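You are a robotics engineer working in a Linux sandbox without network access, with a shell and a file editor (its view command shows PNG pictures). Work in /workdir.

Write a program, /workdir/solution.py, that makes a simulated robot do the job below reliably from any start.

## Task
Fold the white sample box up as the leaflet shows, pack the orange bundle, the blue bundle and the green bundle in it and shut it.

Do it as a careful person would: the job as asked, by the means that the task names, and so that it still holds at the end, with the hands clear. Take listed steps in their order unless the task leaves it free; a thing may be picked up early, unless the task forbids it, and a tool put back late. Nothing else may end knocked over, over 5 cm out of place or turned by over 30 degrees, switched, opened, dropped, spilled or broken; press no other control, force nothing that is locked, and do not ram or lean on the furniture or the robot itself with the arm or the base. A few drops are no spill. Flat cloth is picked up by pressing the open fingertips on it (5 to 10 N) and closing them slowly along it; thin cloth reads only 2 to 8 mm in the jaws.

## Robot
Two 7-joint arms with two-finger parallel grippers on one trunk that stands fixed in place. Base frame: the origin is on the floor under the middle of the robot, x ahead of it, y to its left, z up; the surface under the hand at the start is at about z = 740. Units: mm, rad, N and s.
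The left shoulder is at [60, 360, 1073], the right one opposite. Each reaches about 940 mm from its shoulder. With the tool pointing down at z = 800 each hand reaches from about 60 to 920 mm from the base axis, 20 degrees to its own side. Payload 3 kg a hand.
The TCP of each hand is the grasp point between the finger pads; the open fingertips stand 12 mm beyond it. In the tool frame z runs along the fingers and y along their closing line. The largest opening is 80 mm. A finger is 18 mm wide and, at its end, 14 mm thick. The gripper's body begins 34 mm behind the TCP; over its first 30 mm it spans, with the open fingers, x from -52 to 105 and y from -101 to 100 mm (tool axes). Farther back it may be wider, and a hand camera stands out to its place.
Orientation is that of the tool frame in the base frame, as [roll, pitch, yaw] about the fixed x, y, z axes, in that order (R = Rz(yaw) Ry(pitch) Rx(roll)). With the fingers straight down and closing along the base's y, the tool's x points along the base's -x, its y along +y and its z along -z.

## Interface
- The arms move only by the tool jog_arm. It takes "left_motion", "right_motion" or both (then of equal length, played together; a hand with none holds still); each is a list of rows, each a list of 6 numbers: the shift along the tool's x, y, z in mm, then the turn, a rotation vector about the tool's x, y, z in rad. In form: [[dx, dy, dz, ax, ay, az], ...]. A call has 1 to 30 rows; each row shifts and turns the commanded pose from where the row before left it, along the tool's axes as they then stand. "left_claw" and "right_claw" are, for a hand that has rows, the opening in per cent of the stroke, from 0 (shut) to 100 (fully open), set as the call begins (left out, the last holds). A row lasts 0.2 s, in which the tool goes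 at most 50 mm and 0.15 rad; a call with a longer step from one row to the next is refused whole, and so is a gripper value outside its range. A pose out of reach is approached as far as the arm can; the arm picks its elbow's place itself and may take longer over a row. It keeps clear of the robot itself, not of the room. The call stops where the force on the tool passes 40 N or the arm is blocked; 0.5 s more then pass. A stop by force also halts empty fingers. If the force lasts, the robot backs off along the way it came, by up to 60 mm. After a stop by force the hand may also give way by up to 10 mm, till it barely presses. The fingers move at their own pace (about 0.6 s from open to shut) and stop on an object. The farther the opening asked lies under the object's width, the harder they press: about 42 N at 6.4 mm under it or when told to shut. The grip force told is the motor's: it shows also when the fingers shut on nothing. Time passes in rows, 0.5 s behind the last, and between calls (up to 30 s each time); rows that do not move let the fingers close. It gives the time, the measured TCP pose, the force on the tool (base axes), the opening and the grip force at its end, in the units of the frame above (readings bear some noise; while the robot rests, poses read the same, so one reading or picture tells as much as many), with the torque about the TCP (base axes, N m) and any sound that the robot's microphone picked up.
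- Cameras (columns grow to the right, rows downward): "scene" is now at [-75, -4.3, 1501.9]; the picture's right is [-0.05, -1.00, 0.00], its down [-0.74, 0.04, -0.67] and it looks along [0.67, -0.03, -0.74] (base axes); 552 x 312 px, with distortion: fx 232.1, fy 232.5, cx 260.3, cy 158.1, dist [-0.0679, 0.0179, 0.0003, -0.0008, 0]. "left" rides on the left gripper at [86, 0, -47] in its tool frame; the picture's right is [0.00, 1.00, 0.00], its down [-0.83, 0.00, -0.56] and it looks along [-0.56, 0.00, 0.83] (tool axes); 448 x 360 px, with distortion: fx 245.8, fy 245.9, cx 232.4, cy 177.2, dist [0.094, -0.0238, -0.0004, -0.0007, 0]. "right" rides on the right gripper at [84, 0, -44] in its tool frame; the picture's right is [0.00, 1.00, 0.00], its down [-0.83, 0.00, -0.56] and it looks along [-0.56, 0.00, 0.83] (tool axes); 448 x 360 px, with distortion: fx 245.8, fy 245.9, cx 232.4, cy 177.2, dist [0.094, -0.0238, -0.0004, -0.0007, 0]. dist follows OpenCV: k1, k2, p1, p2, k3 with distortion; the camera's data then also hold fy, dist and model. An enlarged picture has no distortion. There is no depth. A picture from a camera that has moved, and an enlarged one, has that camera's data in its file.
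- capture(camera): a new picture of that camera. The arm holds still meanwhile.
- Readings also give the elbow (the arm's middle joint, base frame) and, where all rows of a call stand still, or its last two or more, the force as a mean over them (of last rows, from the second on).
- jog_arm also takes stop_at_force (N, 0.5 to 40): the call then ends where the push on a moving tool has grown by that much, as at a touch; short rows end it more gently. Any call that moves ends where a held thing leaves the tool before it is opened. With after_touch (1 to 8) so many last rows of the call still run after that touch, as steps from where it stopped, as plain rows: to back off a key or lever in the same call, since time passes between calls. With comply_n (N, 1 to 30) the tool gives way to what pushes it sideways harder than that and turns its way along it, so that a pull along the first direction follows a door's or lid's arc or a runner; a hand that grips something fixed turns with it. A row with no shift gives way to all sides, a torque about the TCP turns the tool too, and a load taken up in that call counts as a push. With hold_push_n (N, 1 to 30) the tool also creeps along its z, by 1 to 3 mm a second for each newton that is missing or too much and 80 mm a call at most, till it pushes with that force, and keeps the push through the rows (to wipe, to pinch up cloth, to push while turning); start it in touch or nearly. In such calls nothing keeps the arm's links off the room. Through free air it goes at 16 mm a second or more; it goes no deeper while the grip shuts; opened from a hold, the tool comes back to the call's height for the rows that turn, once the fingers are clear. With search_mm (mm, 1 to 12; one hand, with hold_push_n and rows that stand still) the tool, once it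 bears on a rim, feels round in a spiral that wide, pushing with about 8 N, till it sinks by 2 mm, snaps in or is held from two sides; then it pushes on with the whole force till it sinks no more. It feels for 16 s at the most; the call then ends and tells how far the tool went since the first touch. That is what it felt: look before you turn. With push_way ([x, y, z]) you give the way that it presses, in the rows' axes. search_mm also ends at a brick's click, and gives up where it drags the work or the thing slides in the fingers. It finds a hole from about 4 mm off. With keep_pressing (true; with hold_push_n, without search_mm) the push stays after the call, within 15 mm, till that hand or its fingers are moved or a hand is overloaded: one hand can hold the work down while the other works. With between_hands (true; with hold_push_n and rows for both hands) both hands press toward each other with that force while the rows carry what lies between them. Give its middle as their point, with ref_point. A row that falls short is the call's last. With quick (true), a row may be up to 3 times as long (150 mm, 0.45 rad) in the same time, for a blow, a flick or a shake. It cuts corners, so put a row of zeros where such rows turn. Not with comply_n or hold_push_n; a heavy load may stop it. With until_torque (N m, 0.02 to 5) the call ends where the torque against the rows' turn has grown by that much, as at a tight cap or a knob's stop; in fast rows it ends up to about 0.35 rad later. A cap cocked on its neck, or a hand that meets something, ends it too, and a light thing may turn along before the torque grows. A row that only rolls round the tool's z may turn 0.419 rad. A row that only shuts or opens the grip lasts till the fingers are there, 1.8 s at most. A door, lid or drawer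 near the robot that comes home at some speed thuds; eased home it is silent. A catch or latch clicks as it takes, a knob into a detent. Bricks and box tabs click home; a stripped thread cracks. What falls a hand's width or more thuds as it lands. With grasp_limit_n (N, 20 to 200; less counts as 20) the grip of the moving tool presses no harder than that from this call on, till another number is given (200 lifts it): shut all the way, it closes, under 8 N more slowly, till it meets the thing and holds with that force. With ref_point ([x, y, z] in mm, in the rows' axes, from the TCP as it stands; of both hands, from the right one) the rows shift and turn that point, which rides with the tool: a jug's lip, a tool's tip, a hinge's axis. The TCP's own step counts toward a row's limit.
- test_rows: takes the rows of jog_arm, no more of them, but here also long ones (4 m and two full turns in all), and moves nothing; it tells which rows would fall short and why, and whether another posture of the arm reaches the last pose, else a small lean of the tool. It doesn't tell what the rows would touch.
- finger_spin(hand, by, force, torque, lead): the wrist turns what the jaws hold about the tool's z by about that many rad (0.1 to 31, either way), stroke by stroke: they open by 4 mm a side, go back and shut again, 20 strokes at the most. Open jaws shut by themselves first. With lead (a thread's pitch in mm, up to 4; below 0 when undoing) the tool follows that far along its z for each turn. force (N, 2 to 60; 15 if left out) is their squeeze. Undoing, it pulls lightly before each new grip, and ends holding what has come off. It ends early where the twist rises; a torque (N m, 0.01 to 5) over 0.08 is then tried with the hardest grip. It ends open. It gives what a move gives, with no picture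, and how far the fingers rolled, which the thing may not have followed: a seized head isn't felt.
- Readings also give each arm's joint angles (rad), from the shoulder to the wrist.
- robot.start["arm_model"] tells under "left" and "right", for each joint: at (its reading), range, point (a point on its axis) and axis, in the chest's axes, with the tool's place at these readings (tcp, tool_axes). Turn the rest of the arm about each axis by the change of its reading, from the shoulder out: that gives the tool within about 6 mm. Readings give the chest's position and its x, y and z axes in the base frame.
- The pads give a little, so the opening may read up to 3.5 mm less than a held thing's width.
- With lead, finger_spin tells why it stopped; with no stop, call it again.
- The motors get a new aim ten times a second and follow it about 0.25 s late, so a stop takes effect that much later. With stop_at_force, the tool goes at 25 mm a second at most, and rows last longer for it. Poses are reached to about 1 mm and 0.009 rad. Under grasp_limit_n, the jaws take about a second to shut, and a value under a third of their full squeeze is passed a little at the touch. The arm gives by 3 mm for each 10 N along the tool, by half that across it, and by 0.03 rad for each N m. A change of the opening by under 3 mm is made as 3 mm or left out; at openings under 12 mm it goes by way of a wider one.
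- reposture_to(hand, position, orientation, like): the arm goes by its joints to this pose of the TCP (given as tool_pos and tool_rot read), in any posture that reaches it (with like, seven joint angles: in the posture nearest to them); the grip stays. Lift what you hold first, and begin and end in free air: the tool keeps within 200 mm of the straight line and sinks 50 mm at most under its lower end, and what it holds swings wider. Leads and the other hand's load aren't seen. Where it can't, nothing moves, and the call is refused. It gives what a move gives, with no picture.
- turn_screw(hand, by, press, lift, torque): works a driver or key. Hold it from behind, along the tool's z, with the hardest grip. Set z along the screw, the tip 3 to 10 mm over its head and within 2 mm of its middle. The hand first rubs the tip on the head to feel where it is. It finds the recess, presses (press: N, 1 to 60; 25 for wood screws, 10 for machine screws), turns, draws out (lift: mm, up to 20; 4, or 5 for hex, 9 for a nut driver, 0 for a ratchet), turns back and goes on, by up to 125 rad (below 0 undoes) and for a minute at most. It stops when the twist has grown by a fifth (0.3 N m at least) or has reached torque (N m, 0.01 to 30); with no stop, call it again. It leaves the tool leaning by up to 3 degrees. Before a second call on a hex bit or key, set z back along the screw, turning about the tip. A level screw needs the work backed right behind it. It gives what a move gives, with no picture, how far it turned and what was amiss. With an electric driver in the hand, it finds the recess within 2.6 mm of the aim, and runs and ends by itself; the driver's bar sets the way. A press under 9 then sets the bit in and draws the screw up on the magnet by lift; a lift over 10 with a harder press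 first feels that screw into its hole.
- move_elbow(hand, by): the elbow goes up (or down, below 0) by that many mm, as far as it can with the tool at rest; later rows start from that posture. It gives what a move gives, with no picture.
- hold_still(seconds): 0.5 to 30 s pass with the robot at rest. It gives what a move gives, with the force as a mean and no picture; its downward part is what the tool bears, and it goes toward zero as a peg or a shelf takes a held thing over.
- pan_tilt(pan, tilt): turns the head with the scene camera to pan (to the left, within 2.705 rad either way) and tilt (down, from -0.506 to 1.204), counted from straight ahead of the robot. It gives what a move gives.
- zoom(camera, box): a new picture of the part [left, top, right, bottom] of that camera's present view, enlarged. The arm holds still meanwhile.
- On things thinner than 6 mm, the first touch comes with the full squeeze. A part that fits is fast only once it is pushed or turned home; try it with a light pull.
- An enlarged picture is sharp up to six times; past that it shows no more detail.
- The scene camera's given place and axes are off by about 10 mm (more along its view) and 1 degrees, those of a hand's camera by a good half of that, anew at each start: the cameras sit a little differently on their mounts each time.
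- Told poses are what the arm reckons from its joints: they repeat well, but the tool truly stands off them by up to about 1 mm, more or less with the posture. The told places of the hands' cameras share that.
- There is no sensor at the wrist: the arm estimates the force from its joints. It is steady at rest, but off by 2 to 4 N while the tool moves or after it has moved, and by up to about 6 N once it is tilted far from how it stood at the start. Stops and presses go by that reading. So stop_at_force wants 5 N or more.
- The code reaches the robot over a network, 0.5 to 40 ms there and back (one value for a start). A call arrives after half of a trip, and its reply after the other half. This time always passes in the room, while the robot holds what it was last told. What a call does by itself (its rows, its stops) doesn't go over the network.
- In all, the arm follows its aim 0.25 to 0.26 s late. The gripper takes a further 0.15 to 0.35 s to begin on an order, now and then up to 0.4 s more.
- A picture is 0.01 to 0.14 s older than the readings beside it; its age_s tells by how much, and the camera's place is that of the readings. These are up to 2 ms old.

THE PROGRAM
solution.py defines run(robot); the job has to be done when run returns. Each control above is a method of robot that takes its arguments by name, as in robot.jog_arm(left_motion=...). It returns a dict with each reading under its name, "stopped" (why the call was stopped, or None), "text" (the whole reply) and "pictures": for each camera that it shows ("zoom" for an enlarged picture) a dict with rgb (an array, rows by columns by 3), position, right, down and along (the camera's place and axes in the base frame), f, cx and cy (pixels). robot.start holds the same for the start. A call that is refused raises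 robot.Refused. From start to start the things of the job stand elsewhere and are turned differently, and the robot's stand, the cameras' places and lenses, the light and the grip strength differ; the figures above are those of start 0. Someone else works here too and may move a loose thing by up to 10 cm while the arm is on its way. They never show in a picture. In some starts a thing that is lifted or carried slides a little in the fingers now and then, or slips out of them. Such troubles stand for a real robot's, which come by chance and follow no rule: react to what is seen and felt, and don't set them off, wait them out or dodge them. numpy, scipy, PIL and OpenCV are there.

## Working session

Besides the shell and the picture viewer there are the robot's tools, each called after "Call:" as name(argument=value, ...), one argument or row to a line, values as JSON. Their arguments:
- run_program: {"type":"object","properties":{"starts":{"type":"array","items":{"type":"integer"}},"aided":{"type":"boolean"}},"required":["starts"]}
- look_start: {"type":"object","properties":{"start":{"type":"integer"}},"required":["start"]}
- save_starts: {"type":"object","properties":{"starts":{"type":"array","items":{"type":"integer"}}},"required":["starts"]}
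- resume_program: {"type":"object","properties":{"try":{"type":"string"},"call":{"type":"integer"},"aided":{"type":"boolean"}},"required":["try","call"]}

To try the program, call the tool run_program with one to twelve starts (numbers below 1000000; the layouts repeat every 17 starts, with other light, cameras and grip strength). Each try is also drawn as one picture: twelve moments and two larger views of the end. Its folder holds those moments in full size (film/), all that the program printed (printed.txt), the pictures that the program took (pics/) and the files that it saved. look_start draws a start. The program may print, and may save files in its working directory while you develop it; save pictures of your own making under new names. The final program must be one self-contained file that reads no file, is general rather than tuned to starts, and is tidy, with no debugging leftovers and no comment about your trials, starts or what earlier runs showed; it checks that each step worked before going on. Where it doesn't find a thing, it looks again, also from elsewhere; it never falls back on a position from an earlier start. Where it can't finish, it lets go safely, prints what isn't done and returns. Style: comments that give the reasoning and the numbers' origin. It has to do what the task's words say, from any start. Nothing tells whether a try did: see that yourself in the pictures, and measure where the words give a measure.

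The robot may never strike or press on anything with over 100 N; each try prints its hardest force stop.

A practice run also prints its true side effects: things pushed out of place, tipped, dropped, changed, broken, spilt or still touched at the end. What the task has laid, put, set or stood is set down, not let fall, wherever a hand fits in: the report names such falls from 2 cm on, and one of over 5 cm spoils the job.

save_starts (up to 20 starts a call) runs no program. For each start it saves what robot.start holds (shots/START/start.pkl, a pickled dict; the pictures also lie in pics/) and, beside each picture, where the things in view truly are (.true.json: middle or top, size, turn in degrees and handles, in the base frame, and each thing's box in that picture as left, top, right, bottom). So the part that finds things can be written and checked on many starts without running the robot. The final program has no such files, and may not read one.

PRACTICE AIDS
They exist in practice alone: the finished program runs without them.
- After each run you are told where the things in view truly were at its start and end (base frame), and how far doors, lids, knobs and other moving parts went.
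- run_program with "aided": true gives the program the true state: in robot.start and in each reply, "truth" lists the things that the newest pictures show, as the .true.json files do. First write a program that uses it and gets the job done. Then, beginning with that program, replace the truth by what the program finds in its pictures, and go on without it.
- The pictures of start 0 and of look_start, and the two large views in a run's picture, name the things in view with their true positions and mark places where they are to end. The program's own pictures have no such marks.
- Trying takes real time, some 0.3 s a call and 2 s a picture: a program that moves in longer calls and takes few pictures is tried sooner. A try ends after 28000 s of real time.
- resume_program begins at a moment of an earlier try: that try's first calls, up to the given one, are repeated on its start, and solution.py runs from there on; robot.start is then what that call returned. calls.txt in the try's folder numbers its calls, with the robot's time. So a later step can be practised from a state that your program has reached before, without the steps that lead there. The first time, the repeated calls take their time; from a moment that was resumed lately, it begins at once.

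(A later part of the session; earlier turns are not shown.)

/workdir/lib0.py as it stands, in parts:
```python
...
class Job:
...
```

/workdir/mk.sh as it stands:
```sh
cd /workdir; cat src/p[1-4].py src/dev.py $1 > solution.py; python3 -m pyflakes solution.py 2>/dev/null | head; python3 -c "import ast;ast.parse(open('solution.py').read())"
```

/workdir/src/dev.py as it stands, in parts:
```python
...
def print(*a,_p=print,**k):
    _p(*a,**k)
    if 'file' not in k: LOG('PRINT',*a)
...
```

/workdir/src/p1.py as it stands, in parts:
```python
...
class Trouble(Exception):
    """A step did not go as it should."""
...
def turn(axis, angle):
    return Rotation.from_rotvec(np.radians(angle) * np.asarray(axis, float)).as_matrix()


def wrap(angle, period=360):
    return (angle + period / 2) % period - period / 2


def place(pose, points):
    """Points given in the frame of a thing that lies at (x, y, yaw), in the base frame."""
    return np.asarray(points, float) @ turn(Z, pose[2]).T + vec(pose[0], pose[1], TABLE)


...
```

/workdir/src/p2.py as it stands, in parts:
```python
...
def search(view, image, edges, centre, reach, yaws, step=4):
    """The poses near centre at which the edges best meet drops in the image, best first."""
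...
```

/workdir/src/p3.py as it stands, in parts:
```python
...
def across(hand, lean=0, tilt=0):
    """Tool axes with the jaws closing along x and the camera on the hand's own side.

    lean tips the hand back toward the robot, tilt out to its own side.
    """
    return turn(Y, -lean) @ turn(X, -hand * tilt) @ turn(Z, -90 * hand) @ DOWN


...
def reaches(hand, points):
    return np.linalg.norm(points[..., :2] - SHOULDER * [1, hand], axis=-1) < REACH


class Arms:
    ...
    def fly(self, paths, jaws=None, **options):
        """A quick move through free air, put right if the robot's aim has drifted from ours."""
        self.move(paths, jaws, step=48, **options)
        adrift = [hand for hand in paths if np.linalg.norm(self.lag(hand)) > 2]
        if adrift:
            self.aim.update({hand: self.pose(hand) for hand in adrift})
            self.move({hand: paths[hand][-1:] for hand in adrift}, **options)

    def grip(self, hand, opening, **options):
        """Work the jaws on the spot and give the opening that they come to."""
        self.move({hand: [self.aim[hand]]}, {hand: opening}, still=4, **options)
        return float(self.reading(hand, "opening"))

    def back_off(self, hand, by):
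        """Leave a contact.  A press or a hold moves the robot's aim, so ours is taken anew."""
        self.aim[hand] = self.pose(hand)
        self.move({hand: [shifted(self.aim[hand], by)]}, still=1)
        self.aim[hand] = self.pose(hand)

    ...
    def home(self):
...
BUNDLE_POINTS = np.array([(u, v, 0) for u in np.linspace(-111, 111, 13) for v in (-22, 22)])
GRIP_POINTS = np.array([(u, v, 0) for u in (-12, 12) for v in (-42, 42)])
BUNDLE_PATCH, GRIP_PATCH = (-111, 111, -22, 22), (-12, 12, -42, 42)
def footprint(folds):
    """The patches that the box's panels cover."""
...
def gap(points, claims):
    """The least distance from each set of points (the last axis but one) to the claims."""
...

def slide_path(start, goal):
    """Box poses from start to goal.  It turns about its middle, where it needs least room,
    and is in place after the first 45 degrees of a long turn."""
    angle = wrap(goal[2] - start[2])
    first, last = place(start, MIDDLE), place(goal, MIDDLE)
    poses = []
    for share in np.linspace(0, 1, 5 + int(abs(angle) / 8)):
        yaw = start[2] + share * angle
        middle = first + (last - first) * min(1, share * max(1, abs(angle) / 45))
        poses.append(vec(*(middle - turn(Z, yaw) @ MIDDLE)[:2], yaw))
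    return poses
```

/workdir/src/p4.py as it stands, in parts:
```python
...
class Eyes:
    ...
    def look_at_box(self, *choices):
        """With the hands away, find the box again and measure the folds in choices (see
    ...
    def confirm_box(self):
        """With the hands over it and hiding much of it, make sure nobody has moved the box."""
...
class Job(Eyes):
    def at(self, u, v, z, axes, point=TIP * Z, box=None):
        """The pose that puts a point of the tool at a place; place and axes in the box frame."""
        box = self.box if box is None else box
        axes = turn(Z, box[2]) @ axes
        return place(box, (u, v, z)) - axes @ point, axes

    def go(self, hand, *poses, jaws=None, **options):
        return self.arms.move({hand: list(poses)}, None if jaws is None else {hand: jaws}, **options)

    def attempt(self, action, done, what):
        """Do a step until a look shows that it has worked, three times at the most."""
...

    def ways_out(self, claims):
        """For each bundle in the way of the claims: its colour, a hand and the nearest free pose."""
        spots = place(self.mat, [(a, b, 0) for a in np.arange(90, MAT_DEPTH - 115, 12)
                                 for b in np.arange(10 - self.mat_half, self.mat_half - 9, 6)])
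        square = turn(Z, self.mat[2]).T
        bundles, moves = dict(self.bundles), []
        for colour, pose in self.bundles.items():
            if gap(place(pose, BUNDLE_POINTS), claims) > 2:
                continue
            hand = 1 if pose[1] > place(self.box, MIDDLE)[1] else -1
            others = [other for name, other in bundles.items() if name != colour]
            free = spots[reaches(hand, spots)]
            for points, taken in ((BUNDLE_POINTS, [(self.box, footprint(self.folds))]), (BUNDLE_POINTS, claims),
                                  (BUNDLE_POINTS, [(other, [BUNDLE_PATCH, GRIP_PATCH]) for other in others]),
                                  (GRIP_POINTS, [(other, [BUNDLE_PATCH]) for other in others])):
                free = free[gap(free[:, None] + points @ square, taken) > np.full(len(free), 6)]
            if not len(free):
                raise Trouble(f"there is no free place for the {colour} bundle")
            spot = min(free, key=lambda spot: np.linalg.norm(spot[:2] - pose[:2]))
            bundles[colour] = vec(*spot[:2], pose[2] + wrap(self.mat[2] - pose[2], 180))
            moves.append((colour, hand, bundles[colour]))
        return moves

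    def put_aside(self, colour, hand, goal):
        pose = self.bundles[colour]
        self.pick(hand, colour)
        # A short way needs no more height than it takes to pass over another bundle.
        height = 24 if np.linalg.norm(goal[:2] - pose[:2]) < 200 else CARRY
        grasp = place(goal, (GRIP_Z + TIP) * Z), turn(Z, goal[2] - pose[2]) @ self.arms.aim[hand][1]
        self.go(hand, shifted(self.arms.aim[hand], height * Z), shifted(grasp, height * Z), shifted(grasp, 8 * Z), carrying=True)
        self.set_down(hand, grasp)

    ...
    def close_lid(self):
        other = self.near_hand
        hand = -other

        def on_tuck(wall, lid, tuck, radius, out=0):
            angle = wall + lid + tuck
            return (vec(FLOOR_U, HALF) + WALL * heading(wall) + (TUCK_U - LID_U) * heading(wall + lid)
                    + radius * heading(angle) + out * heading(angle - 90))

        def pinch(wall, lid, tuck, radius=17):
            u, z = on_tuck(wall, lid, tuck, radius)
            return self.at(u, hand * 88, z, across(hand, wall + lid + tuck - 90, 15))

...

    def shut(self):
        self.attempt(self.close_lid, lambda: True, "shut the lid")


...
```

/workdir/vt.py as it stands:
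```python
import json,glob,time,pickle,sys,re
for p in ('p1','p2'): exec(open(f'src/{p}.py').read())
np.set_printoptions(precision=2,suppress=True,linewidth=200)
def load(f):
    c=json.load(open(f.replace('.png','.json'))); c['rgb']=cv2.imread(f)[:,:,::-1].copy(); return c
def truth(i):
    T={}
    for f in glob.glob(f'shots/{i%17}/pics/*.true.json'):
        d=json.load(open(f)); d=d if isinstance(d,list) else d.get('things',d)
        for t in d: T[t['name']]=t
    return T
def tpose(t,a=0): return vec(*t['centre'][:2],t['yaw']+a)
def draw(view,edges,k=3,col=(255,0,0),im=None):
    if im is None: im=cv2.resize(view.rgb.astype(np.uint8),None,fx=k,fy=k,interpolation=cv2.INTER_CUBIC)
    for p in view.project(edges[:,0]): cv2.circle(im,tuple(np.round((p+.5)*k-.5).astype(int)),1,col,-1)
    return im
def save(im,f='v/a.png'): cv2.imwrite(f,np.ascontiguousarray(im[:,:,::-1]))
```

View /workdir/shots/2/pics/000_scene.png

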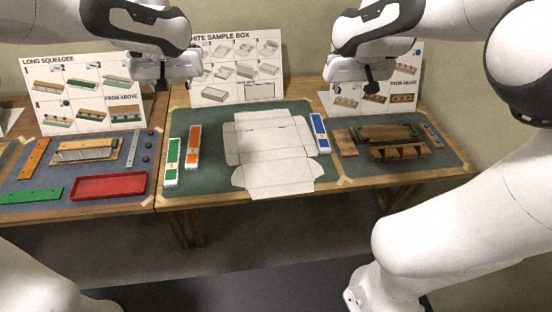

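```bash
cd /workdir && python3 - <<'E'
s=open('src/p4.py').read()
s=s.replace('''        other = self.near_hand
        hand = -other
''','''        hand = self.near_hand
        other = -hand
''')
s=s.replace("across(hand, wall + lid + tuck - 90, 15))","across(hand, wall + lid + tuck - 90))")
old=s[s.index("    def ways_out(self, claims):"):s.index("    def put_aside(self")]
new='''    def ways_out(self, claims):
        """For each bundle in the way of the claims: its colour, a hand and the nearest free pose."""
        spots = place(self.mat, [(a, b, 0) for a in np.arange(90, MAT_DEPTH - 115, 12)
                                 for b in np.arange(10 - self.mat_half, self.mat_half - 9, 6)])
        bundles, moves = dict(self.bundles), []
        for colour, pose in self.bundles.items():
            if gap(place(pose, BUNDLE_POINTS), claims) > 2:
                continue
            hand = 1 if pose[1] > place(self.box, MIDDLE)[1] else -1
            others = [other for name, other in bundles.items() if name != colour]
            # Lying aslant, a bundle fits into a corner of the mat that a turning box leaves.
            for slant in (0, -40 * hand):
                yaw = pose[2] + wrap(self.mat[2] + slant - pose[2], 180)
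                free = spots[reaches(hand, spots)]
                for points, taken in ((BUNDLE_POINTS, [(self.box, footprint(self.folds))]), (BUNDLE_POINTS, claims),
                                      (BUNDLE_POINTS, [(other, [BUNDLE_PATCH, GRIP_PATCH]) for other in others]),
                                      (GRIP_POINTS, [(other, [BUNDLE_PATCH]) for other in others])):
                    free = free[gap(free[:, None] + points @ turn(Z, yaw).T, taken) > np.full(len(free), 6)]
                # Slanted, its end must not reach past the mat's side, where other people's things lie.
                aside = np.abs((free - place(self.mat, (0, 0, 0))) @ turn(Z, self.mat[2])[:, 1])
                free = free[aside + 111 * abs(sin(slant)) < self.mat_half]
                if len(free):
                    break
            else:
                raise Trouble(f"there is no free place for the {colour} bundle")
            bundles[colour] = vec(*min(free, key=lambda spot: np.linalg.norm(spot[:2] - pose[:2]))[:2], yaw)
            moves.append((colour, hand, bundles[colour]))
        return moves

'''
s=s.replace(old,new)
s=s.replace('''    def shut(self):
''','''    def centre_box(self):
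        """Take the box by its front wall to where both arms have room for the lid."""
        hand = self.near_hand
        goal = vec(self.box[0], 40 * hand, self.box[2])

        def on_wall(z, box=None):
            return self.at(-57, 0, z, across(hand), box=box)

        self.arms.fly({hand: [on_wall(120), on_wall(75)]}, {hand: 22})
        self.confirm_box()
        if self.go(hand, on_wall(40), stop_at_force=9):
            raise Trouble("the fingers did not pass round the front wall")
        self.arms.grip(hand, 0, grasp_limit_n=20)
        self.go(hand, on_wall(40, goal), step=12)
        self.box = goal
        self.arms.grip(hand, 22, grasp_limit_n=200)
        self.arms.back_off(hand, 70 * Z)

    def shut(self):
        if abs(self.box[1]) > 65:
            self.attempt(self.centre_box, lambda: self.look_at_box() and abs(self.box[1]) < 65, "slide the box to the middle")
''')
open('src/p4.py','w').write(s)
s=open('src/p3.py').read()
old=s[s.index("def slide_path(start, goal):"):]
new='''def slide_path(start, goal):
    """Box poses from start to goal: a shift, then a turn about its middle, where it needs least room."""
    angle = wrap(goal[2] - start[2])
    first, last = place(start, MIDDLE), place(goal, MIDDLE)
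    stages = [(middle, start[2]) for middle in np.linspace(first, last, 4)]
    stages += [(last, start[2] + turned) for turned in np.linspace(0, angle, 2 + int(abs(angle) / 8))[1:]]
    return [vec(*(middle - turn(Z, yaw) @ MIDDLE)[:2], yaw) for middle, yaw in stages]
'''
s=s.replace(old,new)
open('src/p3.py','w').write(s)
E
time python3 off.py $(seq 0 16) | grep -v "^[0-9]* fold_ears.*short 0 0"
```

```text
0 shut           arms  28 nub/l6 | short 0 0 | low 24 rnub | q4min 1.15 | lim 0.08 l7 | xmax 861  [526. -61.   0.]
   aside blue -1 [ 593. -362. -171.] -> [ 598. -364. -180.]
1 shut           arms  28 nub/l6 | short 0 0 | low 24 rnub | q4min 1.28 | lim 0.05 l7 | xmax 852  [517. -40.   0.]
   aside orange 1 [646. 133.  -4.] -> [766.  92. -40.]
   aside blue -1 [ 666. -374.   -5.] -> [ 766. -376.    0.]
2 shut           arms  28 nub/l6 | short 0 0 | low 24 rnub | q4min 1.28 | lim 0.05 l7 | xmax 852  [517. -40.   0.]
   aside blue -1 [ 599. -349. -161.] -> [ 599. -352. -180.]
3 shut           arms  28 nub/l6 | short 0 0 | low 24 rnub | q4min 1.23 | lim 0.06 l7 | xmax 861  [526. -40.   0.]
   aside orange 1 [602. 170. 177.] -> [598. 184. 180.]
4 shut           arms  28 nub/l6 | short 0 0 | low 24 rnub | q4min 1.24 | lim 0.12 r4 | xmax 852  [517. -56.   0.]
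5 shut           arms  28 nub/l6 | short 0 0 | low 24 rnub | q4min 1.23 | lim 0.07 l7 | xmax 861  [526. -40.   0.]
6 shut           arms  28 nub/l6 | short 0 0 | low 24 rnub | q4min 1.24 | lim 0.10 r4 | xmax 852  [517. -56.   0.]
7 shut           arms  28 nub/l6 | short 0 0 | low 24 rnub | q4min 1.28 | lim 0.05 l7 | xmax 852  [517. -40.   0.]
8 shut           arms  28 nub/l6 | short 0 0 | low 24 rnub | q4min 1.28 | lim 0.05 l7 | xmax 852  [517. -40.   0.]
9 shut           arms  28 nub/l6 | short 0 0 | low 24 rnub | q4min 1.22 | lim 0.07 l7 | xmax 861  [526. -11.   0.]
11 shut           arms  28 nub/l6 | short 0 0 | low 24 rnub | q4min 1.28 | lim 0.05 l7 | xmax 852  [517. -40.   0.]
12 shut           arms  28 l6/nub | short 0 0 | low 24 lnub | q4min 1.21 | lim 0.15 l4 | xmax 861  [526.  44.   0.]
13 shut           arms  28 l6/nub | short 0 0 | low 24 lnub | q4min 1.19 | lim 0.14 l4 | xmax 861  [526.  49.   0.]
14 shut           arms  28 nub/l6 | short 0 0 | low 24 rnub | q4min 1.28 | lim 0.05 l7 | xmax 852  [517. -40.   0.]
   aside blue -1 [ 582. -363.   -2.] -> [ 586. -370.    0.]
15 shut           arms  28 nub/l6 | short 0 0 | low 24 rnub | q4min 1.28 | lim 0.05 l7 | xmax 852  [517. -40.   0.]
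real	0m50.342s
user	1m37.566s
sys	0m0.321s
```

```bash
cd /workdir
sh mk.sh; cat last.sh
```

```text
ls -d /workdir/runs/* | tail -1
```

Call:
run_program(
  starts=[0],
  aided=true,
)

```text
start 0: the program ran to its end; ended at 353 s after 212 calls; force stops 0; side effects: none; picture: runs/041_start0/film.png
truly, at the start (base frame, mm): white sample box middle [571.0, -52.0, 741.0], turned -90.0 degrees; orange bundle middle [721.0, 168.0, 748.0], turned 3.0 degrees; white sample box inside top [573.0, -52.0, 743.0], turned -90.0 degrees; blue bundle middle [612.0, -315.0, 748.0], turned 14.0 degrees; green bundle middle [671.0, 251.0, 748.0], turned 5.0 degrees; black thumb nut middle [650.0, 358.0, 747.0], turned -90.0 degrees; white sample box right front ear middle [484.0, -205.0, 741.0], turned to -0.0 degrees (shut 90.0, open 0.0); black thumb nut middle [720.0, 358.0, 747.0], turned -90.0 degrees; white sample box right side middle [571.0, -205.0, 741.0], turned to 0.0 degrees (shut 90.0, open 0.0); clamp bar middle [720.0, 415.0, 744.0], turned 0.0 degrees; scrap tray middle [540.0, 460.0, 752.0], turned -90.0 degrees; black thumb nut middle [790.0, 358.0, 747.0], turned -90.0 degrees; wire staple middle [600.0, -405.0, 757.0], turned -90.0 degrees; white sample box right back ear middle [659.0, -205.0, 741.0], turned to 0.0 degrees (shut 90.0, open 0.0); white sample box front wall middle [483.0, -52.0, 741.0], turned to -0.0 degrees (shut 90.0, open 0.0); wire staple middle [645.0, -405.0, 757.0], turned -90.0 degrees
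truly, at the end (base frame, mm): white sample box middle [526.0, -61.0, 742.0], turned -90.0 degrees; orange bundle middle [721.0, 168.0, 748.0], turned 3.0 degrees; white sample box inside top [527.0, -61.0, 743.0], turned -90.0 degrees; blue bundle middle [612.0, -315.0, 748.0], turned 14.0 degrees; green bundle middle [671.0, 251.0, 748.0], turned 5.0 degrees; wire staple middle [600.0, -405.0, 757.0], turned -90.0 degrees; scrap tray middle [540.0, 460.0, 752.0], turned -90.0 degrees; wire staple middle [645.0, -405.0, 757.0], turned -90.0 degrees; black thumb nut middle [650.0, 358.0, 747.0], turned -90.0 degrees; wire staple middle [690.0, -405.0, 757.0], turned -90.0 degrees; notched rail middle [570.0, -605.0, 753.0], turned -90.0 degrees; white sample box right side middle [526.0, -188.0, 768.0], turned to 90.3 degrees (shut 90.0, open 0.0); clamp bar middle [720.0, 415.0, 744.0], turned 0.0 degrees; white sample box right front ear middle [465.0, -158.0, 768.0], turned to 85.1 degrees (shut 90.0, open 0.0); white sample box right back ear middle [586.0, -158.0, 768.0], turned to 85.6 degrees (shut 90.0, open 0.0); long squeegee middle [713.0, 590.0, 768.0], turned -90.0 degrees
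truly, parts that move: white sample box right front ear turns from 90 (shut) to 0 (open) degrees: -0 at the start, -64.2 to 147.9 on the way, 85.1 at the end; white sample box right side turns from 90 (shut) to 0 (open) degrees: 0 at the start, 0 to 156.5 on the way, 90.3 at the end; white sample box right back ear turns from 90 (shut) to 0 (open) degrees: 0 at the start, -64.2 to 148 on the way, 85.6 at the end; white sample box front wall turns from 90 (shut) to 0 (open) degrees: -0 at the start, -0.1 to 0.3 on the way, -0 at the end; white sample box left lid wing turns from 90 (shut) to 0 (open) degrees: 0 at the start, 0 to 0.1 on the way, 0.1 at the end; white sample box left back ear turns from 90 (shut) to 0 (open) degrees: 0 at the start, -59.1 to 148 on the way, 85.9 at the end; white sample box lid turns from 90 (shut) to 0 (open) degrees: -0 at the start, -0 to 0.7 on the way, 0 at the end; white sample box left side turns from 90 (shut) to 0 (open) degrees: 0 at the start, 0 to 154.9 on the way, 90.2 at the end
While trying to lock the front wall: left hand out of reach, approached as far as the arm can: row 1 (row 1: the arm would meet the robot's body; short by 29.0 mm and 0.0 rad)
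While trying to lock the front wall: left hand out of reach, approached as far as the arm can: row 1 (row 1: the arm would meet the robot's body; short by 27.0 mm and 0.0 rad)
While trying to lock the front wall: left hand out of reach, approached as far as the arm can: row 1 (row 1: the arm would meet the robot's body; short by 29.0 mm and 0.0 rad)
Stopped: could not lock the front wall. Not done: fold and lock the front wall; fold the lid's wings and tuck; pack the bundles; shut the lid.
```

```bash
cd /workdir && cut -c1-210 runs/041_start0/log.txt | grep -v STAGE | head -150
```

```text
#1 t3 home:577 l F[0 0 1] d[-0.6 -0.3 -0.2] o80.0 r F[0 1 0] d[-0.1  0.4 -0.4] o80.0 box=(571,-52,0,0) or=(721,168,748,3,0) bl=(612,-315,748,14,0) gr=(671,251,748,5,0) RF=-0.0 RS=0.0
#2 t7 home:580 reposture_to
#3 t12 home:580 reposture_to
  SEE survey:683 find_box [563.4 -37.1  -0.1] 0.99
#5 t15 hand_picture:664 l F[-2 -1  1] d[-0.8 -0.5 -1.6] o80.0 LW=0.0 LB=0.0 LID=-0.0 LS=0.0 BW=-0.0 TK=-0.0
#7 t18 hand_picture:664 l F[-1  1  2] d[-0.4  0.5 -2. ] o80.0 LF=-0.0 WT=-0.0 IW=-0.0 FW=-0.0
#8 t19 hand_picture:664 l F[-1  2  2] d[-0.5 -0.9  0.3] o80.0
#10 t22 hand_picture:664 l F[-2 -1  2] d[-0.1 -0.9  0. ] o80.0
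#12 t25 hand_picture:664 l F[-2  0  1] d[-0.9 -0.8 -0.7] o80.0 RB=0.0
#14 t28 home:577 l F[-2 -1  2] d[ 0.9 -1.3  0.2] o80.0 r F[0 0 0] d[ 0.5 -0.4 -0.2] o80.0
#15 t30 hand_picture:664 r F[0 0 0] d[-2.   0.7 -0.2] o80.0 RW=0.0
#16 t31 hand_picture:664 r F[-1  1  0] d[0.2 0.4 0.1] o80.0
#18 t34 hand_picture:664 r F[ 0  1 -1] d[ 0.8  0.6 -0.1] o80.0
#20 t37 hand_picture:664 r F[-1  1  0] d[ 0.   0.7 -0.9] o80.0
#22 t40 hand_picture:664 r F[-1  1  0] d[ 0.4  0.8 -1.2] o80.0
#24 t42 home:577 l F[-1  1  1] d[ 0.9 -1.2 -0.2] o80.0 r F[-1  2 -1] d[-0.6  0.4 -0.5] o80.0
  SEE calibrate:319 find_box [574.8 -62.4   0.4] 0.43
  SEE calibrate:319 find_box [569.2 -61.1   0.5] 0.35
  SEE calibrate:319 find_box [581.4 -53.9   0.7] 0.47
  SEE calibrate:319 find_box [581.3 -45.    0.8] 0.36
  SEE calibrate:319 find_box [558.7 -43.9  -0.1] 0.26
  SEE calibrate:319 find_box [565.9 -44.4   0.1] 0.24
  SEE calibrate:319 find_box [566.9 -43.8   0.1] 0.42
  SEE calibrate:319 find_box [563.7 -45.2   0.3] 0.29
  SEE calibrate:319 find_box [562.7 -39.5  -0.4] 0.52
  SEE calibrated:701 calibrate [571.8 -51.9   0.1] 0.65
  SEE found_mat:711 find_mat (array([475.8, -23.8,   0. ]), np.float64(310.0))
#27 t44 home:577 l F[-1  1  1] d[ 0.9 -1.2 -0.1] o80.0 r F[-1  2 -2] d[-0.6  0.5 -0.6] o80.0
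  SEE look_at_bundles:760 find_bundle orange [722.  168.    2.6] 0.83
  SEE bundle_near:752 find_bundle orange [721.1 167.5   2.6] 0.99
  SEE look_at_bundles:760 find_bundle blue [ 613.4 -314.5   13.6] 0.77
  SEE bundle_near:752 find_bundle blue [ 613.  -314.7   13.6] 0.87
  SEE look_at_bundles:760 find_bundle green [672.  250.6   5.4] 0.79
  SEE bundle_near:752 find_bundle green [671.5 250.4   5.4] 0.84
#32 t46 home:577 l F[-1  1  1] d[ 0.9 -1.2 -0.1] o80.0 r F[-1  2 -2] d[-0.6  0.5 -0.6] o80.0
  SEE look_at_bundles:760 find_bundle orange [722.  168.    2.6] 0.83
  SEE bundle_near:752 find_bundle orange [721.1 167.5   2.6] 0.98
  SEE look_at_bundles:760 find_bundle blue [ 613.4 -314.5   13.6] 0.77
  SEE bundle_near:752 find_bundle blue [ 613.  -314.7   13.6] 0.89
  SEE look_at_bundles:760 find_bundle green [672.  250.6   5.4] 0.80
  SEE bundle_near:752 find_bundle green [671.5 250.4   5.4] 0.84
  SEE look_at_box:720 box [571.8 -51.8   0.1] 1.00 true (571, -52, 0, 0)
#38 t51 lift_flap:945 l F[-1  0  1] d[-0.8 -1.8 -0.7] o69.9 r F[-1  0 -1] d[ 0.3  1.1 -1. ] o0.0
#39 t52 lift_flap:945 l F[-1  0  1] d[ 0.7 -0.6  0.5] o69.9
#40 t53 hold_down:804 l F[-3  1 10] d[ 0.9 -0.3  3.3] o69.9
#41 t54 hold_down:806 l F[-8  7 30] d[ 0.9 -0.4  3.1] o69.9
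  SEE confirm_box:743 box [571.9 -51.9   0.1] 0.66 true (571, -52, 0, 0)
  SEE search_box:738 find_box [571.9 -51.9   0.1] 0.66
#43 t56 lift_flap:949 r F[-2  0  0] d[ 0.5  0.7 -0.5] o0.0
#44 t58 lift_flap:952 r F[ -5 -12   6] d[ 0.2 -4.1  0.9] o0.0
#45 t60 lift_flap:953 r F[ -4 -10   8] d[ 0.5 -2.5  2.6] o0.0 RS=55.7
#46 t62 lift_flap:956 r F[ -6 -14  18] d[ 0.4 -3.7  6.1] o0.0 box=(572,-52,0,0) RS=146.0 RB=-22.4 RF=-22.4
#47 t71 lift_flap:957 hold_still RS=156.5 RB=-64.2 RF=-64.2
#48 t74 lift_flap:958 r F[-1  1 -1] d[ 0.2  0.5 -0.9] o0.0 RS=92.2 RB=-34.6 RF=-34.6
#49 t75 lift_flap:959 l F[-1  0  2] d[ -1.1  -0.2 -11.8] o69.9
#50 t78 home:577 l F[-1 -1  0] d[1.2 1.  1.2] o69.9 r F[ 0  0 -1] d[-0.6  1.  -1. ] o0.0
  SEE look_at_box:720 box [572.2 -52.    0.2] 0.85 true (572, -52, 0, 0)
  SEE look_at_box:731 fit_folds [(('side', -1), 92.0), (('ear', -1, 1), -34.0)] 0.82
  SEE look_at_box:734 box [572.2 -52.2   0.2] 0.98 true (572, -52, 0, 0)
#52 t79 home:577 l F[-1  0  0] d[1.5 0.7 1. ] o69.9 r F[ 0  1 -1] d[-0.4  1.1 -0.9] o0.0
  SEE look_at_bundles:760 find_bundle orange [722.  168.    2.6] 0.84
  SEE bundle_near:752 find_bundle orange [721.1 167.5   2.6] 0.99
  SEE look_at_bundles:760 find_bundle blue [ 613.4 -314.5   13.6] 0.77
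  SEE bundle_near:752 find_bundle blue [ 613.  -314.7   13.6] 0.86
  SEE look_at_bundles:760 find_bundle green [672.  250.6   5.4] 0.79
  SEE bundle_near:752 find_bundle green [671.5 250.4   5.4] 0.83
#57 t81 home:577 l F[-1  0  0] d[1.5 0.7 1. ] o69.9 r F[ 0  1 -1] d[-0.4  1.1 -0.9] o0.0
  SEE look_at_bundles:760 find_bundle orange [722.  168.    2.6] 0.84
  SEE bundle_near:752 find_bundle orange [721.1 167.5   2.6] 0.99
  SEE look_at_bundles:760 find_bundle blue [ 613.4 -314.5   13.6] 0.76
  SEE bundle_near:752 find_bundle blue [ 613.  -314.7   13.6] 0.86
  SEE look_at_bundles:760 find_bundle green [672.  250.6   5.4] 0.76
  SEE bundle_near:752 find_bundle green [671.5 250.4   5.4] 0.84
#62 t86 slide:911 r F[0 0 1] d[ 0.4  0.5 -0.8] o35.9
  SEE confirm_box:743 box [572.2 -52.    0.2] 0.83 true (572, -52, 0, 0)
  SEE search_box:738 find_box [572.2 -52.    0.2] 0.84
#64 t87 slide:913 r F[-1 -1 -1] d[ 0.5  1.1 -0.4] o35.9
#65 t89 slide:914 r F[-1  0 -1] d[ 0.5  1.1 -0.4] o2.9 box=(571,-51,0,0) RS=90.1
#66 t91 slide:915 r F[0 0 0] d[ 0.7  0.6 -0.3] o2.9 box=(525,-53,0,0)
#67 t93 slide:917 r F[0 0 0] d[ 0.6  0.6 -0.3] o23.8 box=(526,-53,0,0)
#68 t95 slide:918 r F[-1  1  0] d[ 0.   0.  -0.4] o23.8
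#69 t98 home:577 l F[-1  2  1] d[1.7 0.5 1.1] o69.9 r F[-1  2  0] d[ 0.7 -0.7  0.2] o23.8
#70 t98 home:577 l F[-1  2  2] d[-0.2  0.   0.2] o69.9
  SEE look_at_box:720 box [526.8 -53.4  -0.1] 0.97 true (526, -53, 0, 0)
#72 t99 home:577 l F[-1  2  2] d[-0.1  0.1  0.2] o69.9 r F[-1  1  0] d[ 0.5 -0.9  0.1] o23.8
  SEE look_at_bundles:760 find_bundle orange [722.  168.    2.6] 0.77
  SEE bundle_near:752 find_bundle orange [721.1 167.5   2.6] 0.99
  SEE look_at_bundles:760 find_bundle blue [ 613.4 -314.5   13.6] 0.77
  SEE bundle_near:752 find_bundle blue [ 613.  -314.7   13.6] 0.88
  SEE look_at_bundles:760 find_bundle green [672.  250.6   5.4] 0.76
  SEE bundle_near:752 find_bundle green [671.5 250.4   5.4] 0.84
  SEE look_at_box:720 box [526.9 -53.5  -0.1] 0.97 true (526, -53, 0, 0)
#78 t104 lift_flap:945 l F[-2 -1  2] d[-0.1 -0.7 -0.5] o0.0 r F[0 0 2] d[-0.5  0.3 -0.5] o70.1
#79 t105 hold_down:804 r F[-3 -2 12] d[0.3 0.1 3.3] o70.3
#80 t107 hold_down:806 r F[-7 -6 31] d[0.4 0.1 3.1] o70.3
  SEE confirm_box:743 box [526.9 -53.4  -0.1] 0.64 true (526, -53, 0, 0)
  SEE search_box:738 find_box [526.9 -53.4  -0.1] 0.64
#82 t108 lift_flap:949 l F[-4 -1  2] d[-0.9  0.2  0. ] o0.0
#83 t110 lift_flap:952 l F[-3 11  7] d[-0.5  4.1  0.9] o0.0
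#84 t112 lift_flap:953 l F[-2  8  8] d[-0.3  2.8  2.2] o0.0 LS=55.1
#85 t114 lift_flap:956 l F[-4 13 19] d[-0.5  2.7  6.6] o0.0 LS=145.7 LB=-21.6 LF=-21.7
#86 t123 lift_flap:957 hold_still LS=154.9 LB=-59.1 LF=-59.1
#87 t126 lift_flap:958 l F[-2  2  0] d[-0.8  0.2 -0.5] o0.0 LS=91.2 LB=-31.4 LF=-31.4
#88 t127 lift_flap:959 r F[-2  1 -2] d[ -1.3   0.2 -10.6] o70.1
#89 t131 home:577 l F[-2  0  2] d[-0.7  0.  -0.2] o0.0 r F[0 0 1] d[0.4 0.4 1.2] o70.1
#90 t132 home:580 reposture_to
  SEE look_at_box:720 box [526.8 -53.5  -0.1] 0.92 true (526, -53, 0, 0)
  SEE look_at_box:731 fit_folds [(('side', 1), 94.0), (('ear', 1, 1), -34.0)] 0.66
  SEE look_at_box:734 box [526.8 -53.7  -0.1] 0.89 true (526, -53, 0, 0)
#92 t134 turn_ears:1000 l F[-3  0  0] d[-1.4 -0.5  0.5] o40.1 r F[-1  1 -1] d[ 0.7 -0.3  1.6] o56.2
#93 t136 hold_down:804 r F[-2  0  5] d[0.8 0.3 3.4] o56.2
#94 t137 hold_down:806 r F[-6 -3 20] d[1.  0.4 3.2] o56.2
  SEE confirm_box:743 box [527.  -53.4  -0.1] 0.77 true (526, -53, 0, 0)
  SEE search_box:738 find_box [527.  -53.4  -0.1] 0.77
#96 t141 turn_ears:1007 l F[-2  1  3] d[-1.4 -0.8  0.8] o40.1
#97 t143 turn_ears:1008 l F[-2  1  3] d[-1.7 -0.6  1. ] o6.1 LF=-26.2
#98 t149 turn_ears:1009 l F[-2 -2  1] d[-1.8 -0.2  0.8] o6.1 LF=147.0 LS=84.2
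#99 t154 turn_ears:1010 hold_still LF=147.5 LS=83.1
#100 t157 turn_ears:1011 l F[-2  0  1] d[-1.3  0.8  0.8] o6.1 LF=85.1
#101 t159 turn_ears:1012 l F[-2  0  0] d[-1.7  0.8  1. ] o23.9
#102 t160 turn_ears:1013 l F[-2  0  1] d[-1.1  0.4 -0.6] o23.9
#103 t164 turn_ears:1007 l F[-3  0  1] d[-1.  -0.1  0. ] o40.1
#104 t166 turn_ears:1008 l F[-3  0  2] d[-1.  -0.   0.1] o6.1 LB=-21.7 LS=84.1
#105 t172 turn_ears:1009 l F[-1  0  1] d[-0.4  1.1  0. ] o6.1 LB=148.0 LS=82.4
#106 t177 turn_ears:1010 hold_still
#107 t180 turn_ears:1011 l F[-2  1  1] d[-0.5  1.  -0.5] o6.1 LB=86.0
#108 t182 turn_ears:1012 l F[-2  1  1] d[-0.8  1.1 -0.1] o23.9
#109 t183 turn_ears:1013 l F[-2  0  0] d[ 0.1  1.3 -0.1] o23.9
#110 t184 turn_ears:1015 r F[-1  2 -1] d[-0.7  0.  -9. ] o56.2
#111 t186 home:577 l F[-1  0  0] d[ 0.   1.  -0.3] o23.9 r F[-1 -2  1] d[-1.2 -0.9 -1.1] o56.2
  SEE look_at_box:720 box [527.  -53.2  -0.1] 0.86 true (526, -53, 0, 0)
  SEE look_at_box:731 fit_folds [(('side', 1), 82.0), (('ear', 1, -1), 85.0)] 0.47
  SEE look_at_box:734 box [527.  -53.1  -0.1] 0.94 true (526, -53, 0, 0)
  SEE look_at_box:720 box [527.  -53.3  -0.1] 0.95 true (526, -53, 0, 0)
  SEE look_at_box:731 fit_folds [(('ear', 1, -1), 86.0)] 0.65
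  SEE look_at_box:734 box [527.  -53.3  -0.1] 0.95 true (526, -53, 0, 0)
  SEE look_at_box:720 box [526.9 -53.1  -0.1] 0.94 true (526, -53, 0, 0)
  SEE look_at_box:731 fit_folds [(('ear', 1, 1), 86.0)] 0.33
  SEE look_at_box:734 box [526.9 -53.1  -0.1] 0.94 true (526, -53, 0, 0)
#115 t190 turn_ears:1000 l F[-2  2  1] d[-0.5  1.3  0.2] o56.0 r F[0 2 0] d[-0.3 -0.9 -0.6] o40.3
#116 t192 hold_down:804 l F[-4  2  8] d[0.3 1.2 3.4] o55.9
#117 t193 hold_down:806 l F[-8  6 21] d[0.3 1.2 3.2] o55.9
  SEE confirm_box:743 box [527.1 -53.2  -0.1] 0.82 true (526, -53, 0, 0)
  SEE search_box:738 find_box [527.1 -53.2  -0.1] 0.82
#119 t197 turn_ears:1007 r F[-2  0  0] d[-0.9 -0.3 -0.9] o40.3 box=(527,-53,0,0)
#120 t200 turn_ears:1008 r F[-2  0  0] d[-1.2 -0.1 -0.5] o6.5 RF=-27.1
#121 t206 turn_ears:1009 r F[-1  2  3] d[-0.9 -1.1  0.1] o5.7 RF=147.8 RS=82.2 LID=0.7 BW=-0.9
#122 t211 turn_ears:1010 hold_still
#123 t213 turn_ears:1011 r F[-1  1 -1] d[-0.7 -1.6 -0.2] o5.5 RF=85.4 RS=83.1
#124 t215 turn_ears:1012 r F[ 0  0 -1] d[-1.1 -1.4  0.1] o24.5
```

```bash
cd /workdir && cut -c1-250 runs/041_start0/log.txt | grep -v "STAGE\|SEE.*bundle" | sed -n '128,185p' | grep -v "SEE"; grep -n "STAGE" runs/041_start0/log.txt | cut -c1-80; tail -32 runs/041_start0/calls.txt | cut -c1-150 | head -14
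```

```text
#132 t240 turn_ears:1013 r F[ 0  2 -2] d[-0.2 -2.4  0.1] o24.3
#133 t242 turn_ears:1015 l F[-1  1  2] d[-1.3 -0.2 -9.9] o56.0
#134 t245 home:577 l F[-2 -2  0] d[-1.3 -0.8  0.8] o56.0 r F[-2  0 -1] d[-1.  -2.  -0.9] o24.3
#135 t245 home:577 r F[-2  1 -1] d[ 0.9 -0.1 -0.3] o24.3
#139 t249 slide:911 l F[-1  0  2] d[-0.7 -0.7  0.6] o35.9
#141 t250 slide:913 l F[0 0 1] d[-0.8 -0.3  0. ] o35.9
#142 t252 slide:914 l F[0 0 2] d[-0.8 -0.6 -0.1] o2.9 box=(528,-53,0,0) LS=90.3
#143 t254 slide:915 l F[0 0 1] d[-0.8 -0.6 -0.1] o2.9 box=(528,-54,0,0)
#144 t256 slide:917 l F[0 0 1] d[-0.8 -0.6 -0.1] o23.8
#145 t257 slide:918 l F[-1  0  1] d[-0.3  0.3  0.4] o23.8
#146 t261 home:577 l F[-2  1  1] d[ 0.5 -0.8 -0.4] o23.8 r F[-2  1  1] d[-0.2 -0.8 -0.5] o24.3
#148 t262 home:577 l F[-2  1  1] d[ 0.4  0.4 -0.6] o23.8 r F[-2  1  1] d[-0.2 -1.  -0.5] o24.3
#153 t264 home:577 l F[-2  1  1] d[ 0.4  0.3 -0.6] o23.8 r F[-2  1  1] d[-0.2 -1.  -0.5] o24.3
#158 t269 slide:911 r F[-2  1  0] d[-0.9 -1.3 -0.7] o36.3
#160 t270 slide:913 r F[-1  1 -1] d[-0.9 -2.5 -1.5] o36.3
#161 t272 slide:914 r F[-1  1 -1] d[-0.8 -2.4 -1.5] o2.9 box=(528,-56,0,0) RS=90.4
#162 t274 slide:915 r F[ 0  1 -2] d[-0.7 -2.8 -1.4] o2.9 box=(525,-62,0,0)
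#163 t275 slide:917 r F[ 0  1 -2] d[-0.7 -2.8 -1.4] o23.8
#164 t277 slide:918 r F[-1  0  0] d[-0.5  0.5  0. ] o23.8
#165 t280 home:577 l F[-1  0  1] d[ 0.3  0.4 -0.6] o23.8 r F[-1  1  1] d[-0.2 -0.5 -0.3] o23.8
#167 t284 roll_front:1057 l F[-2  2  4] d[-0.2 -0.4  0.2] o39.7 r F[-1  1  0] d[0.2 0.5 0.3] o79.6
#168 t285 hold_down:804 r F[-2 -1  7] d[0.8 0.1 3.4] o80.0
#169 t286 hold_down:806 r F[-8 -6 27] d[0.9 0.2 3.2] o80.0
#171 t287 roll_front:1062 l F[-2  3  4] d[-0.  -0.2 58.8] o39.7 SHORT left row 1 (row 1: the arm would meet the robot's body; short by 29.0 mm and 0.0 rad)
PRINT While trying to lock the front wall: left hand out of reach, approached as far as the arm can: row 1 (row 1: the arm would meet the robot's body; short by 29.0 mm and 0.0 rad)
#172 t289 let_go:570 l F[-2  3  3] d[-0.4 -0.1  0.2] o55.9
#173 t290 let_go:571 l F[0 0 1] d[-0.3  0.8 -0.1] o55.9 box=(525,-61,0,0)
#174 t291 let_go:572 l F[-1  0  2] d[-0.1 -0.5 -0.9] o55.9 box=(526,-61,0,0)
#175 t293 let_go:570 r F[-4 -3 25] d[0. 0. 0.] o80.0
#176 t294 let_go:571 r F[-2  2  0] d[ -0.9  -0.4 -11.2] o79.6 box=(525,-61,0,0)
#177 t296 let_go:572 r F[0 1 0] d[-0.4  0.3  0.1] o79.6
#178 t298 home:577 l F[0 1 1] d[-197.9 -306.1  -92.1] o55.9 r F[0 2 1] d[ 67.5 241.7 -90.9] o79.6 SHORT left row 3 (row 3: the arm would meet the robot's body; short by 9.0 mm and 0.017 rad)
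#179 t301 home:580 reposture_to
#180 t303 home:580 reposture_to
#182 t307 roll_front:1057 l F[-1  2  1] d[-0.3  0.5  1.1] o39.7 r F[0 1 0] d[-0.7  0.8 -1.1] o79.6
#183 t309 hold_down:804 r F[-4 -1 11] d[0.2 0.4 3.6] o79.4 box=(526,-61,0,0)
#184 t310 hold_down:806 r F[-6 -4 25] d[0.2 0.4 3.4] o79.4
#186 t311 roll_front:1062 l F[-1  2  1] d[-0.4 -0.7 59. ] o39.7 SHORT left row 1 (row 1: the arm would meet the robot's body; short by 27.0 mm and 0.0 rad)
35:STAGE fold_sides call 31 STATE {'fix': {'left': [0.00301, 0.00334, -0.00644, 
111:STAGE fold_ears call 91 STATE {'fix': {'left': [0.00301, 0.00334, -0.00644, 
207:STAGE fold_front call 166 STATE {'fix': {'left': [0.00301, 0.00334, -0.00644
181 303.4 s zoom
182 307.2 s jog_arm
183 308.6 s jog_arm
184 309.9 s jog_arm
185 309.9 s zoom
186 310.8 s jog_arm
187 312.7 s jog_arm
188 314.1 s jog_arm
189 315.2 s jog_arm
190 316.8 s jog_arm
191 318.2 s jog_arm
192 319.4 s jog_arm
193 323.0 s jog_arm
194 325.9 s reposture_to
```

View /workdir/runs/041_start0/film.png

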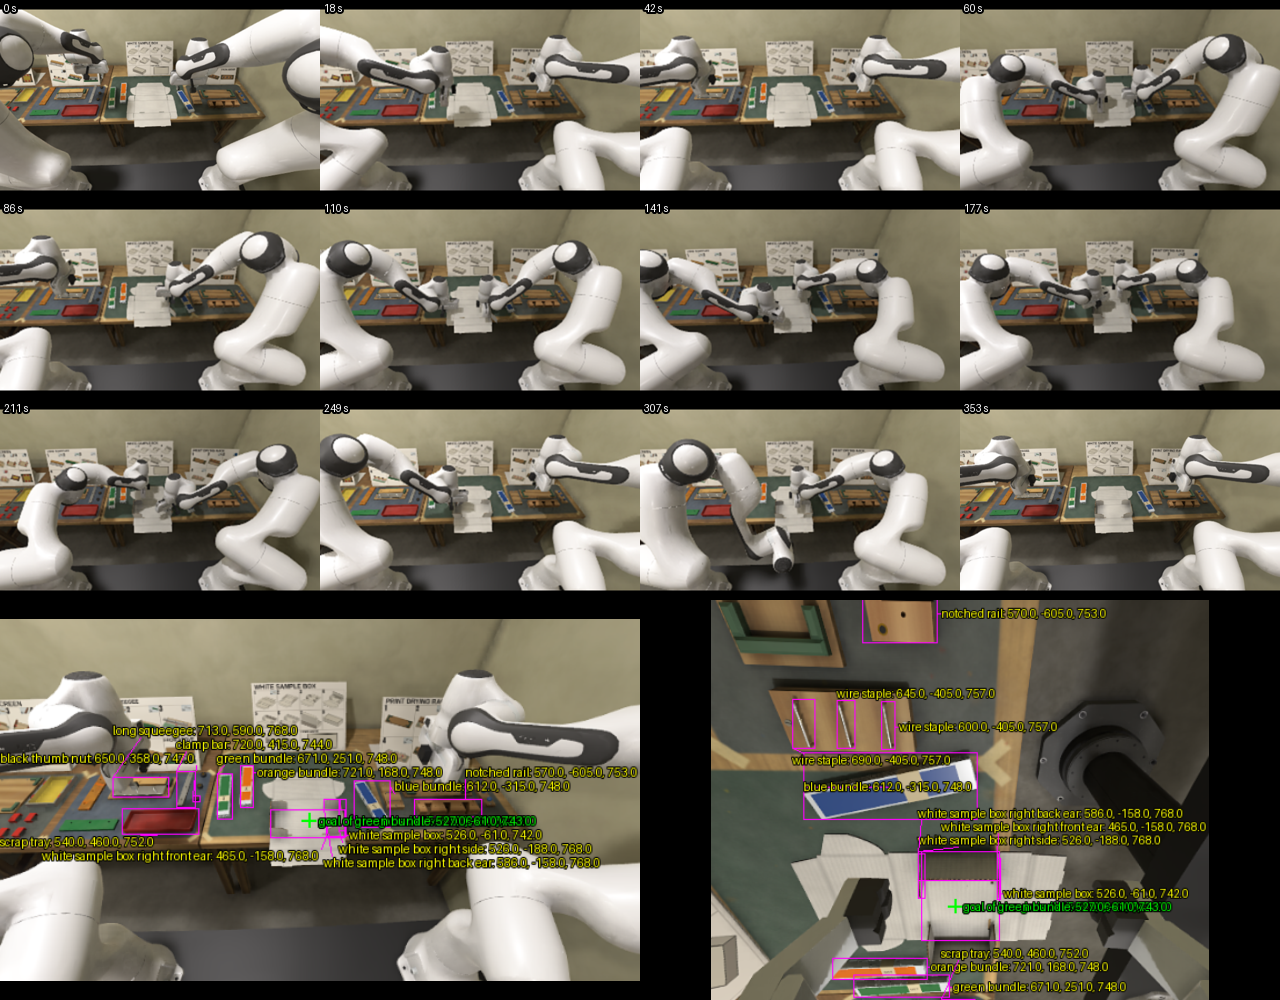

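```bash
cd /workdir && cat > x.py <<'E'
def run(robot):
    j=Job(robot); a=j.arms; a.home()
    for hand in (1,):
      for lean in (45,40,35):
        for y in (-160,-110,-60,-10,40,90,140):
            poses=[(vec(500,y+50,870),across(hand)),(vec(350,y,800),across(hand,lean))]+[(vec(x,y,708),across(hand,lean)) for x in range(350,230,-10)]
            rows=[];last=a.aim[hand]
            for p,R in poses:
                rows.append(np.r_[(p-last[0])@last[1],Rotation.from_matrix(last[1].T@R).as_rotvec()].tolist()); last=(p,R)
            r=robot.test_rows(left_motion=rows)
            m=re.search(r'row (\d+)',r['text'])
            print(lean,y,350-10*(int(m[1])-3) if m else None,r['text'][:150].replace('\n',' | '))
E
sh mk.sh x.py
```

```text
(no output)
```

Call:
run_program(
  starts=[0],
)

```text
start 0: the program ran to its end; ended at 12 s after 24 calls; force stops 0; side effects: none; picture: runs/042_start0/film.png
truly, at the start (base frame, mm): white sample box middle [571.0, -52.0, 741.0], turned -90.0 degrees; orange bundle middle [721.0, 168.0, 748.0], turned 3.0 degrees; white sample box inside top [573.0, -52.0, 743.0], turned -90.0 degrees; blue bundle middle [612.0, -315.0, 748.0], turned 14.0 degrees; green bundle middle [671.0, 251.0, 748.0], turned 5.0 degrees; black thumb nut middle [650.0, 358.0, 747.0], turned -90.0 degrees; white sample box right front ear middle [484.0, -205.0, 741.0], turned to -0.0 degrees (shut 90.0, open 0.0); black thumb nut middle [720.0, 358.0, 747.0], turned -90.0 degrees; white sample box right side middle [571.0, -205.0, 741.0], turned to 0.0 degrees (shut 90.0, open 0.0); clamp bar middle [720.0, 415.0, 744.0], turned 0.0 degrees; scrap tray middle [540.0, 460.0, 752.0], turned -90.0 degrees; black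 thumb nut middle [790.0, 358.0, 747.0], turned -90.0 degrees; wire staple middle [600.0, -405.0, 757.0], turned -90.0 degrees; white sample box right back ear middle [659.0, -205.0, 741.0], turned to 0.0 degrees (shut 90.0, open 0.0); white sample box front wall middle [483.0, -52.0, 741.0], turned to -0.0 degrees (shut 90.0, open 0.0); wire staple middle [645.0, -405.0, 757.0], turned -90.0 degrees
truly, at the end (base frame, mm): white sample box middle [571.0, -52.0, 741.0], turned -90.0 degrees; orange bundle middle [721.0, 168.0, 748.0], turned 3.0 degrees; white sample box inside top [573.0, -52.0, 743.0], turned -90.0 degrees; blue bundle middle [612.0, -315.0, 748.0], turned 14.0 degrees; green bundle middle [671.0, 251.0, 748.0], turned 5.0 degrees; wire staple middle [600.0, -405.0, 757.0], turned -90.0 degrees; scrap tray middle [540.0, 460.0, 752.0], turned -90.0 degrees; wire staple middle [645.0, -405.0, 757.0], turned -90.0 degrees; black thumb nut middle [650.0, 358.0, 747.0], turned -90.0 degrees; wire staple middle [690.0, -405.0, 757.0], turned -90.0 degrees; notched rail middle [570.0, -605.0, 753.0], turned -90.0 degrees; white sample box right front ear middle [484.0, -205.0, 741.0], turned to -0.0 degrees (shut 90.0, open 0.0); clamp bar middle [720.0, 415.0, 744.0], turned 0.0 degrees; black thumb nut middle [720.0, 358.0, 747.0], turned -90.0 degrees; white sample box right side middle [571.0, -205.0, 741.0], turned to 0.0 degrees (shut 90.0, open 0.0); long squeegee middle [713.0, 590.0, 768.0], turned -90.0 degrees
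truly, parts that move: white sample box right front ear turns from 90 (shut) to 0 (open) degrees: -0 at the start, -0 to -0 on the way, -0 at the end; white sample box right side turns from 90 (shut) to 0 (open) degrees: 0 at the start, 0 to 0 on the way, 0 at the end; white sample box right back ear turns from 90 (shut) to 0 (open) degrees: 0 at the start, 0 to 0 on the way, 0 at the end; white sample box front wall turns from 90 (shut) to 0 (open) degrees: -0 at the start, -0 to -0 on the way, -0 at the end
 meet the robot's body; short by 6.0 mm and 0.0 rad; no clear posture
45 140 310 left hand would fall short: row 7, 8, 9, 10, 11, 12, 13, 14 (row 7: the arm would meet the robot's body; short by 6.0 mm and 0.0 rad; no clear posture
40 -160 310 left hand would fall short: row 7, 8, 9, 10, 11, 12, 13, 14 (row 7: the arm would meet the robot's body; short by 5.0 mm and 0.0 rad; no clear posture
40 -110 310 left hand would fall short: row 7, 8, 9, 10, 11, 12, 13, 14 (row 7: the arm would meet the robot's body; short by 5.0 mm and 0.0 rad; no clear posture
40 -60 310 left hand would fall short: row 7, 8, 9, 10, 11, 12, 13, 14 (row 7: the arm would meet the robot's body; short by 5.0 mm and 0.0 rad; no clear posture
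40 -10 310 left hand would fall short: row 7, 8, 9, 10, 11, 12, 13, 14 (row 7: the arm would meet the robot's body; short by 5.0 mm and 0.0 rad; no clear posture
40 40 310 left hand would fall short: row 7, 8, 9, 10, 11, 12, 13, 14 (row 7: the arm would meet the robot's body; short by 5.0 mm and 0.0 rad; no clear posture
40 90 310 left hand would fall short: row 7, 8, 9, 10, 11, 12, 13, 14 (row 7: the arm would meet the robot's body; short by 5.0 mm and 0.0 rad; no clear posture
40 140 310 left hand would fall short: row 7, 8, 9, 10, 11, 12, 13, 14 (row 7: the arm would meet the robot's body; short by 5.0 mm and 0.0 rad; no clear posture
35 -160 300 left hand would fall short: row 8, 9, 10, 11, 12, 13, 14 (row 8: the arm would meet the robot's body; short by 12.0 mm and 0.0 rad; no clear posture r
35 -110 300 left hand would fall short: row 8, 9, 10, 11, 12, 13, 14 (row 8: the arm would meet the robot's body; short by 12.0 mm and 0.0 rad; no clear posture r
35 -60 300 left hand would fall short: row 8, 9, 10, 11, 12, 13, 14 (row 8: the arm would meet the robot's body; short by 12.0 mm and 0.0 rad; no clear posture r
35 -10 300 left hand would fall short: row 8, 9, 10, 11, 12, 13, 14 (row 8: the arm would meet the robot's body; short by 12.0 mm and 0.0 rad; no clear posture r
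35 40 300 left hand would fall short: row 8, 9, 10, 11, 12, 13, 14 (row 8: the arm would meet the robot's body; short by 13.0 mm and 0.0 rad; no clear posture r
35 90 300 left hand would fall short: row 8, 9, 10, 11, 12, 13, 14 (row 8: the arm would meet the robot's body; short by 12.0 mm and 0.0 rad; no clear posture r
35 140 300 left hand would fall short: row 8, 9, 10, 11, 12, 13, 14 (row 8: the arm would meet the robot's body; short by 12.0 mm and 0.0 rad; no clear posture r
```

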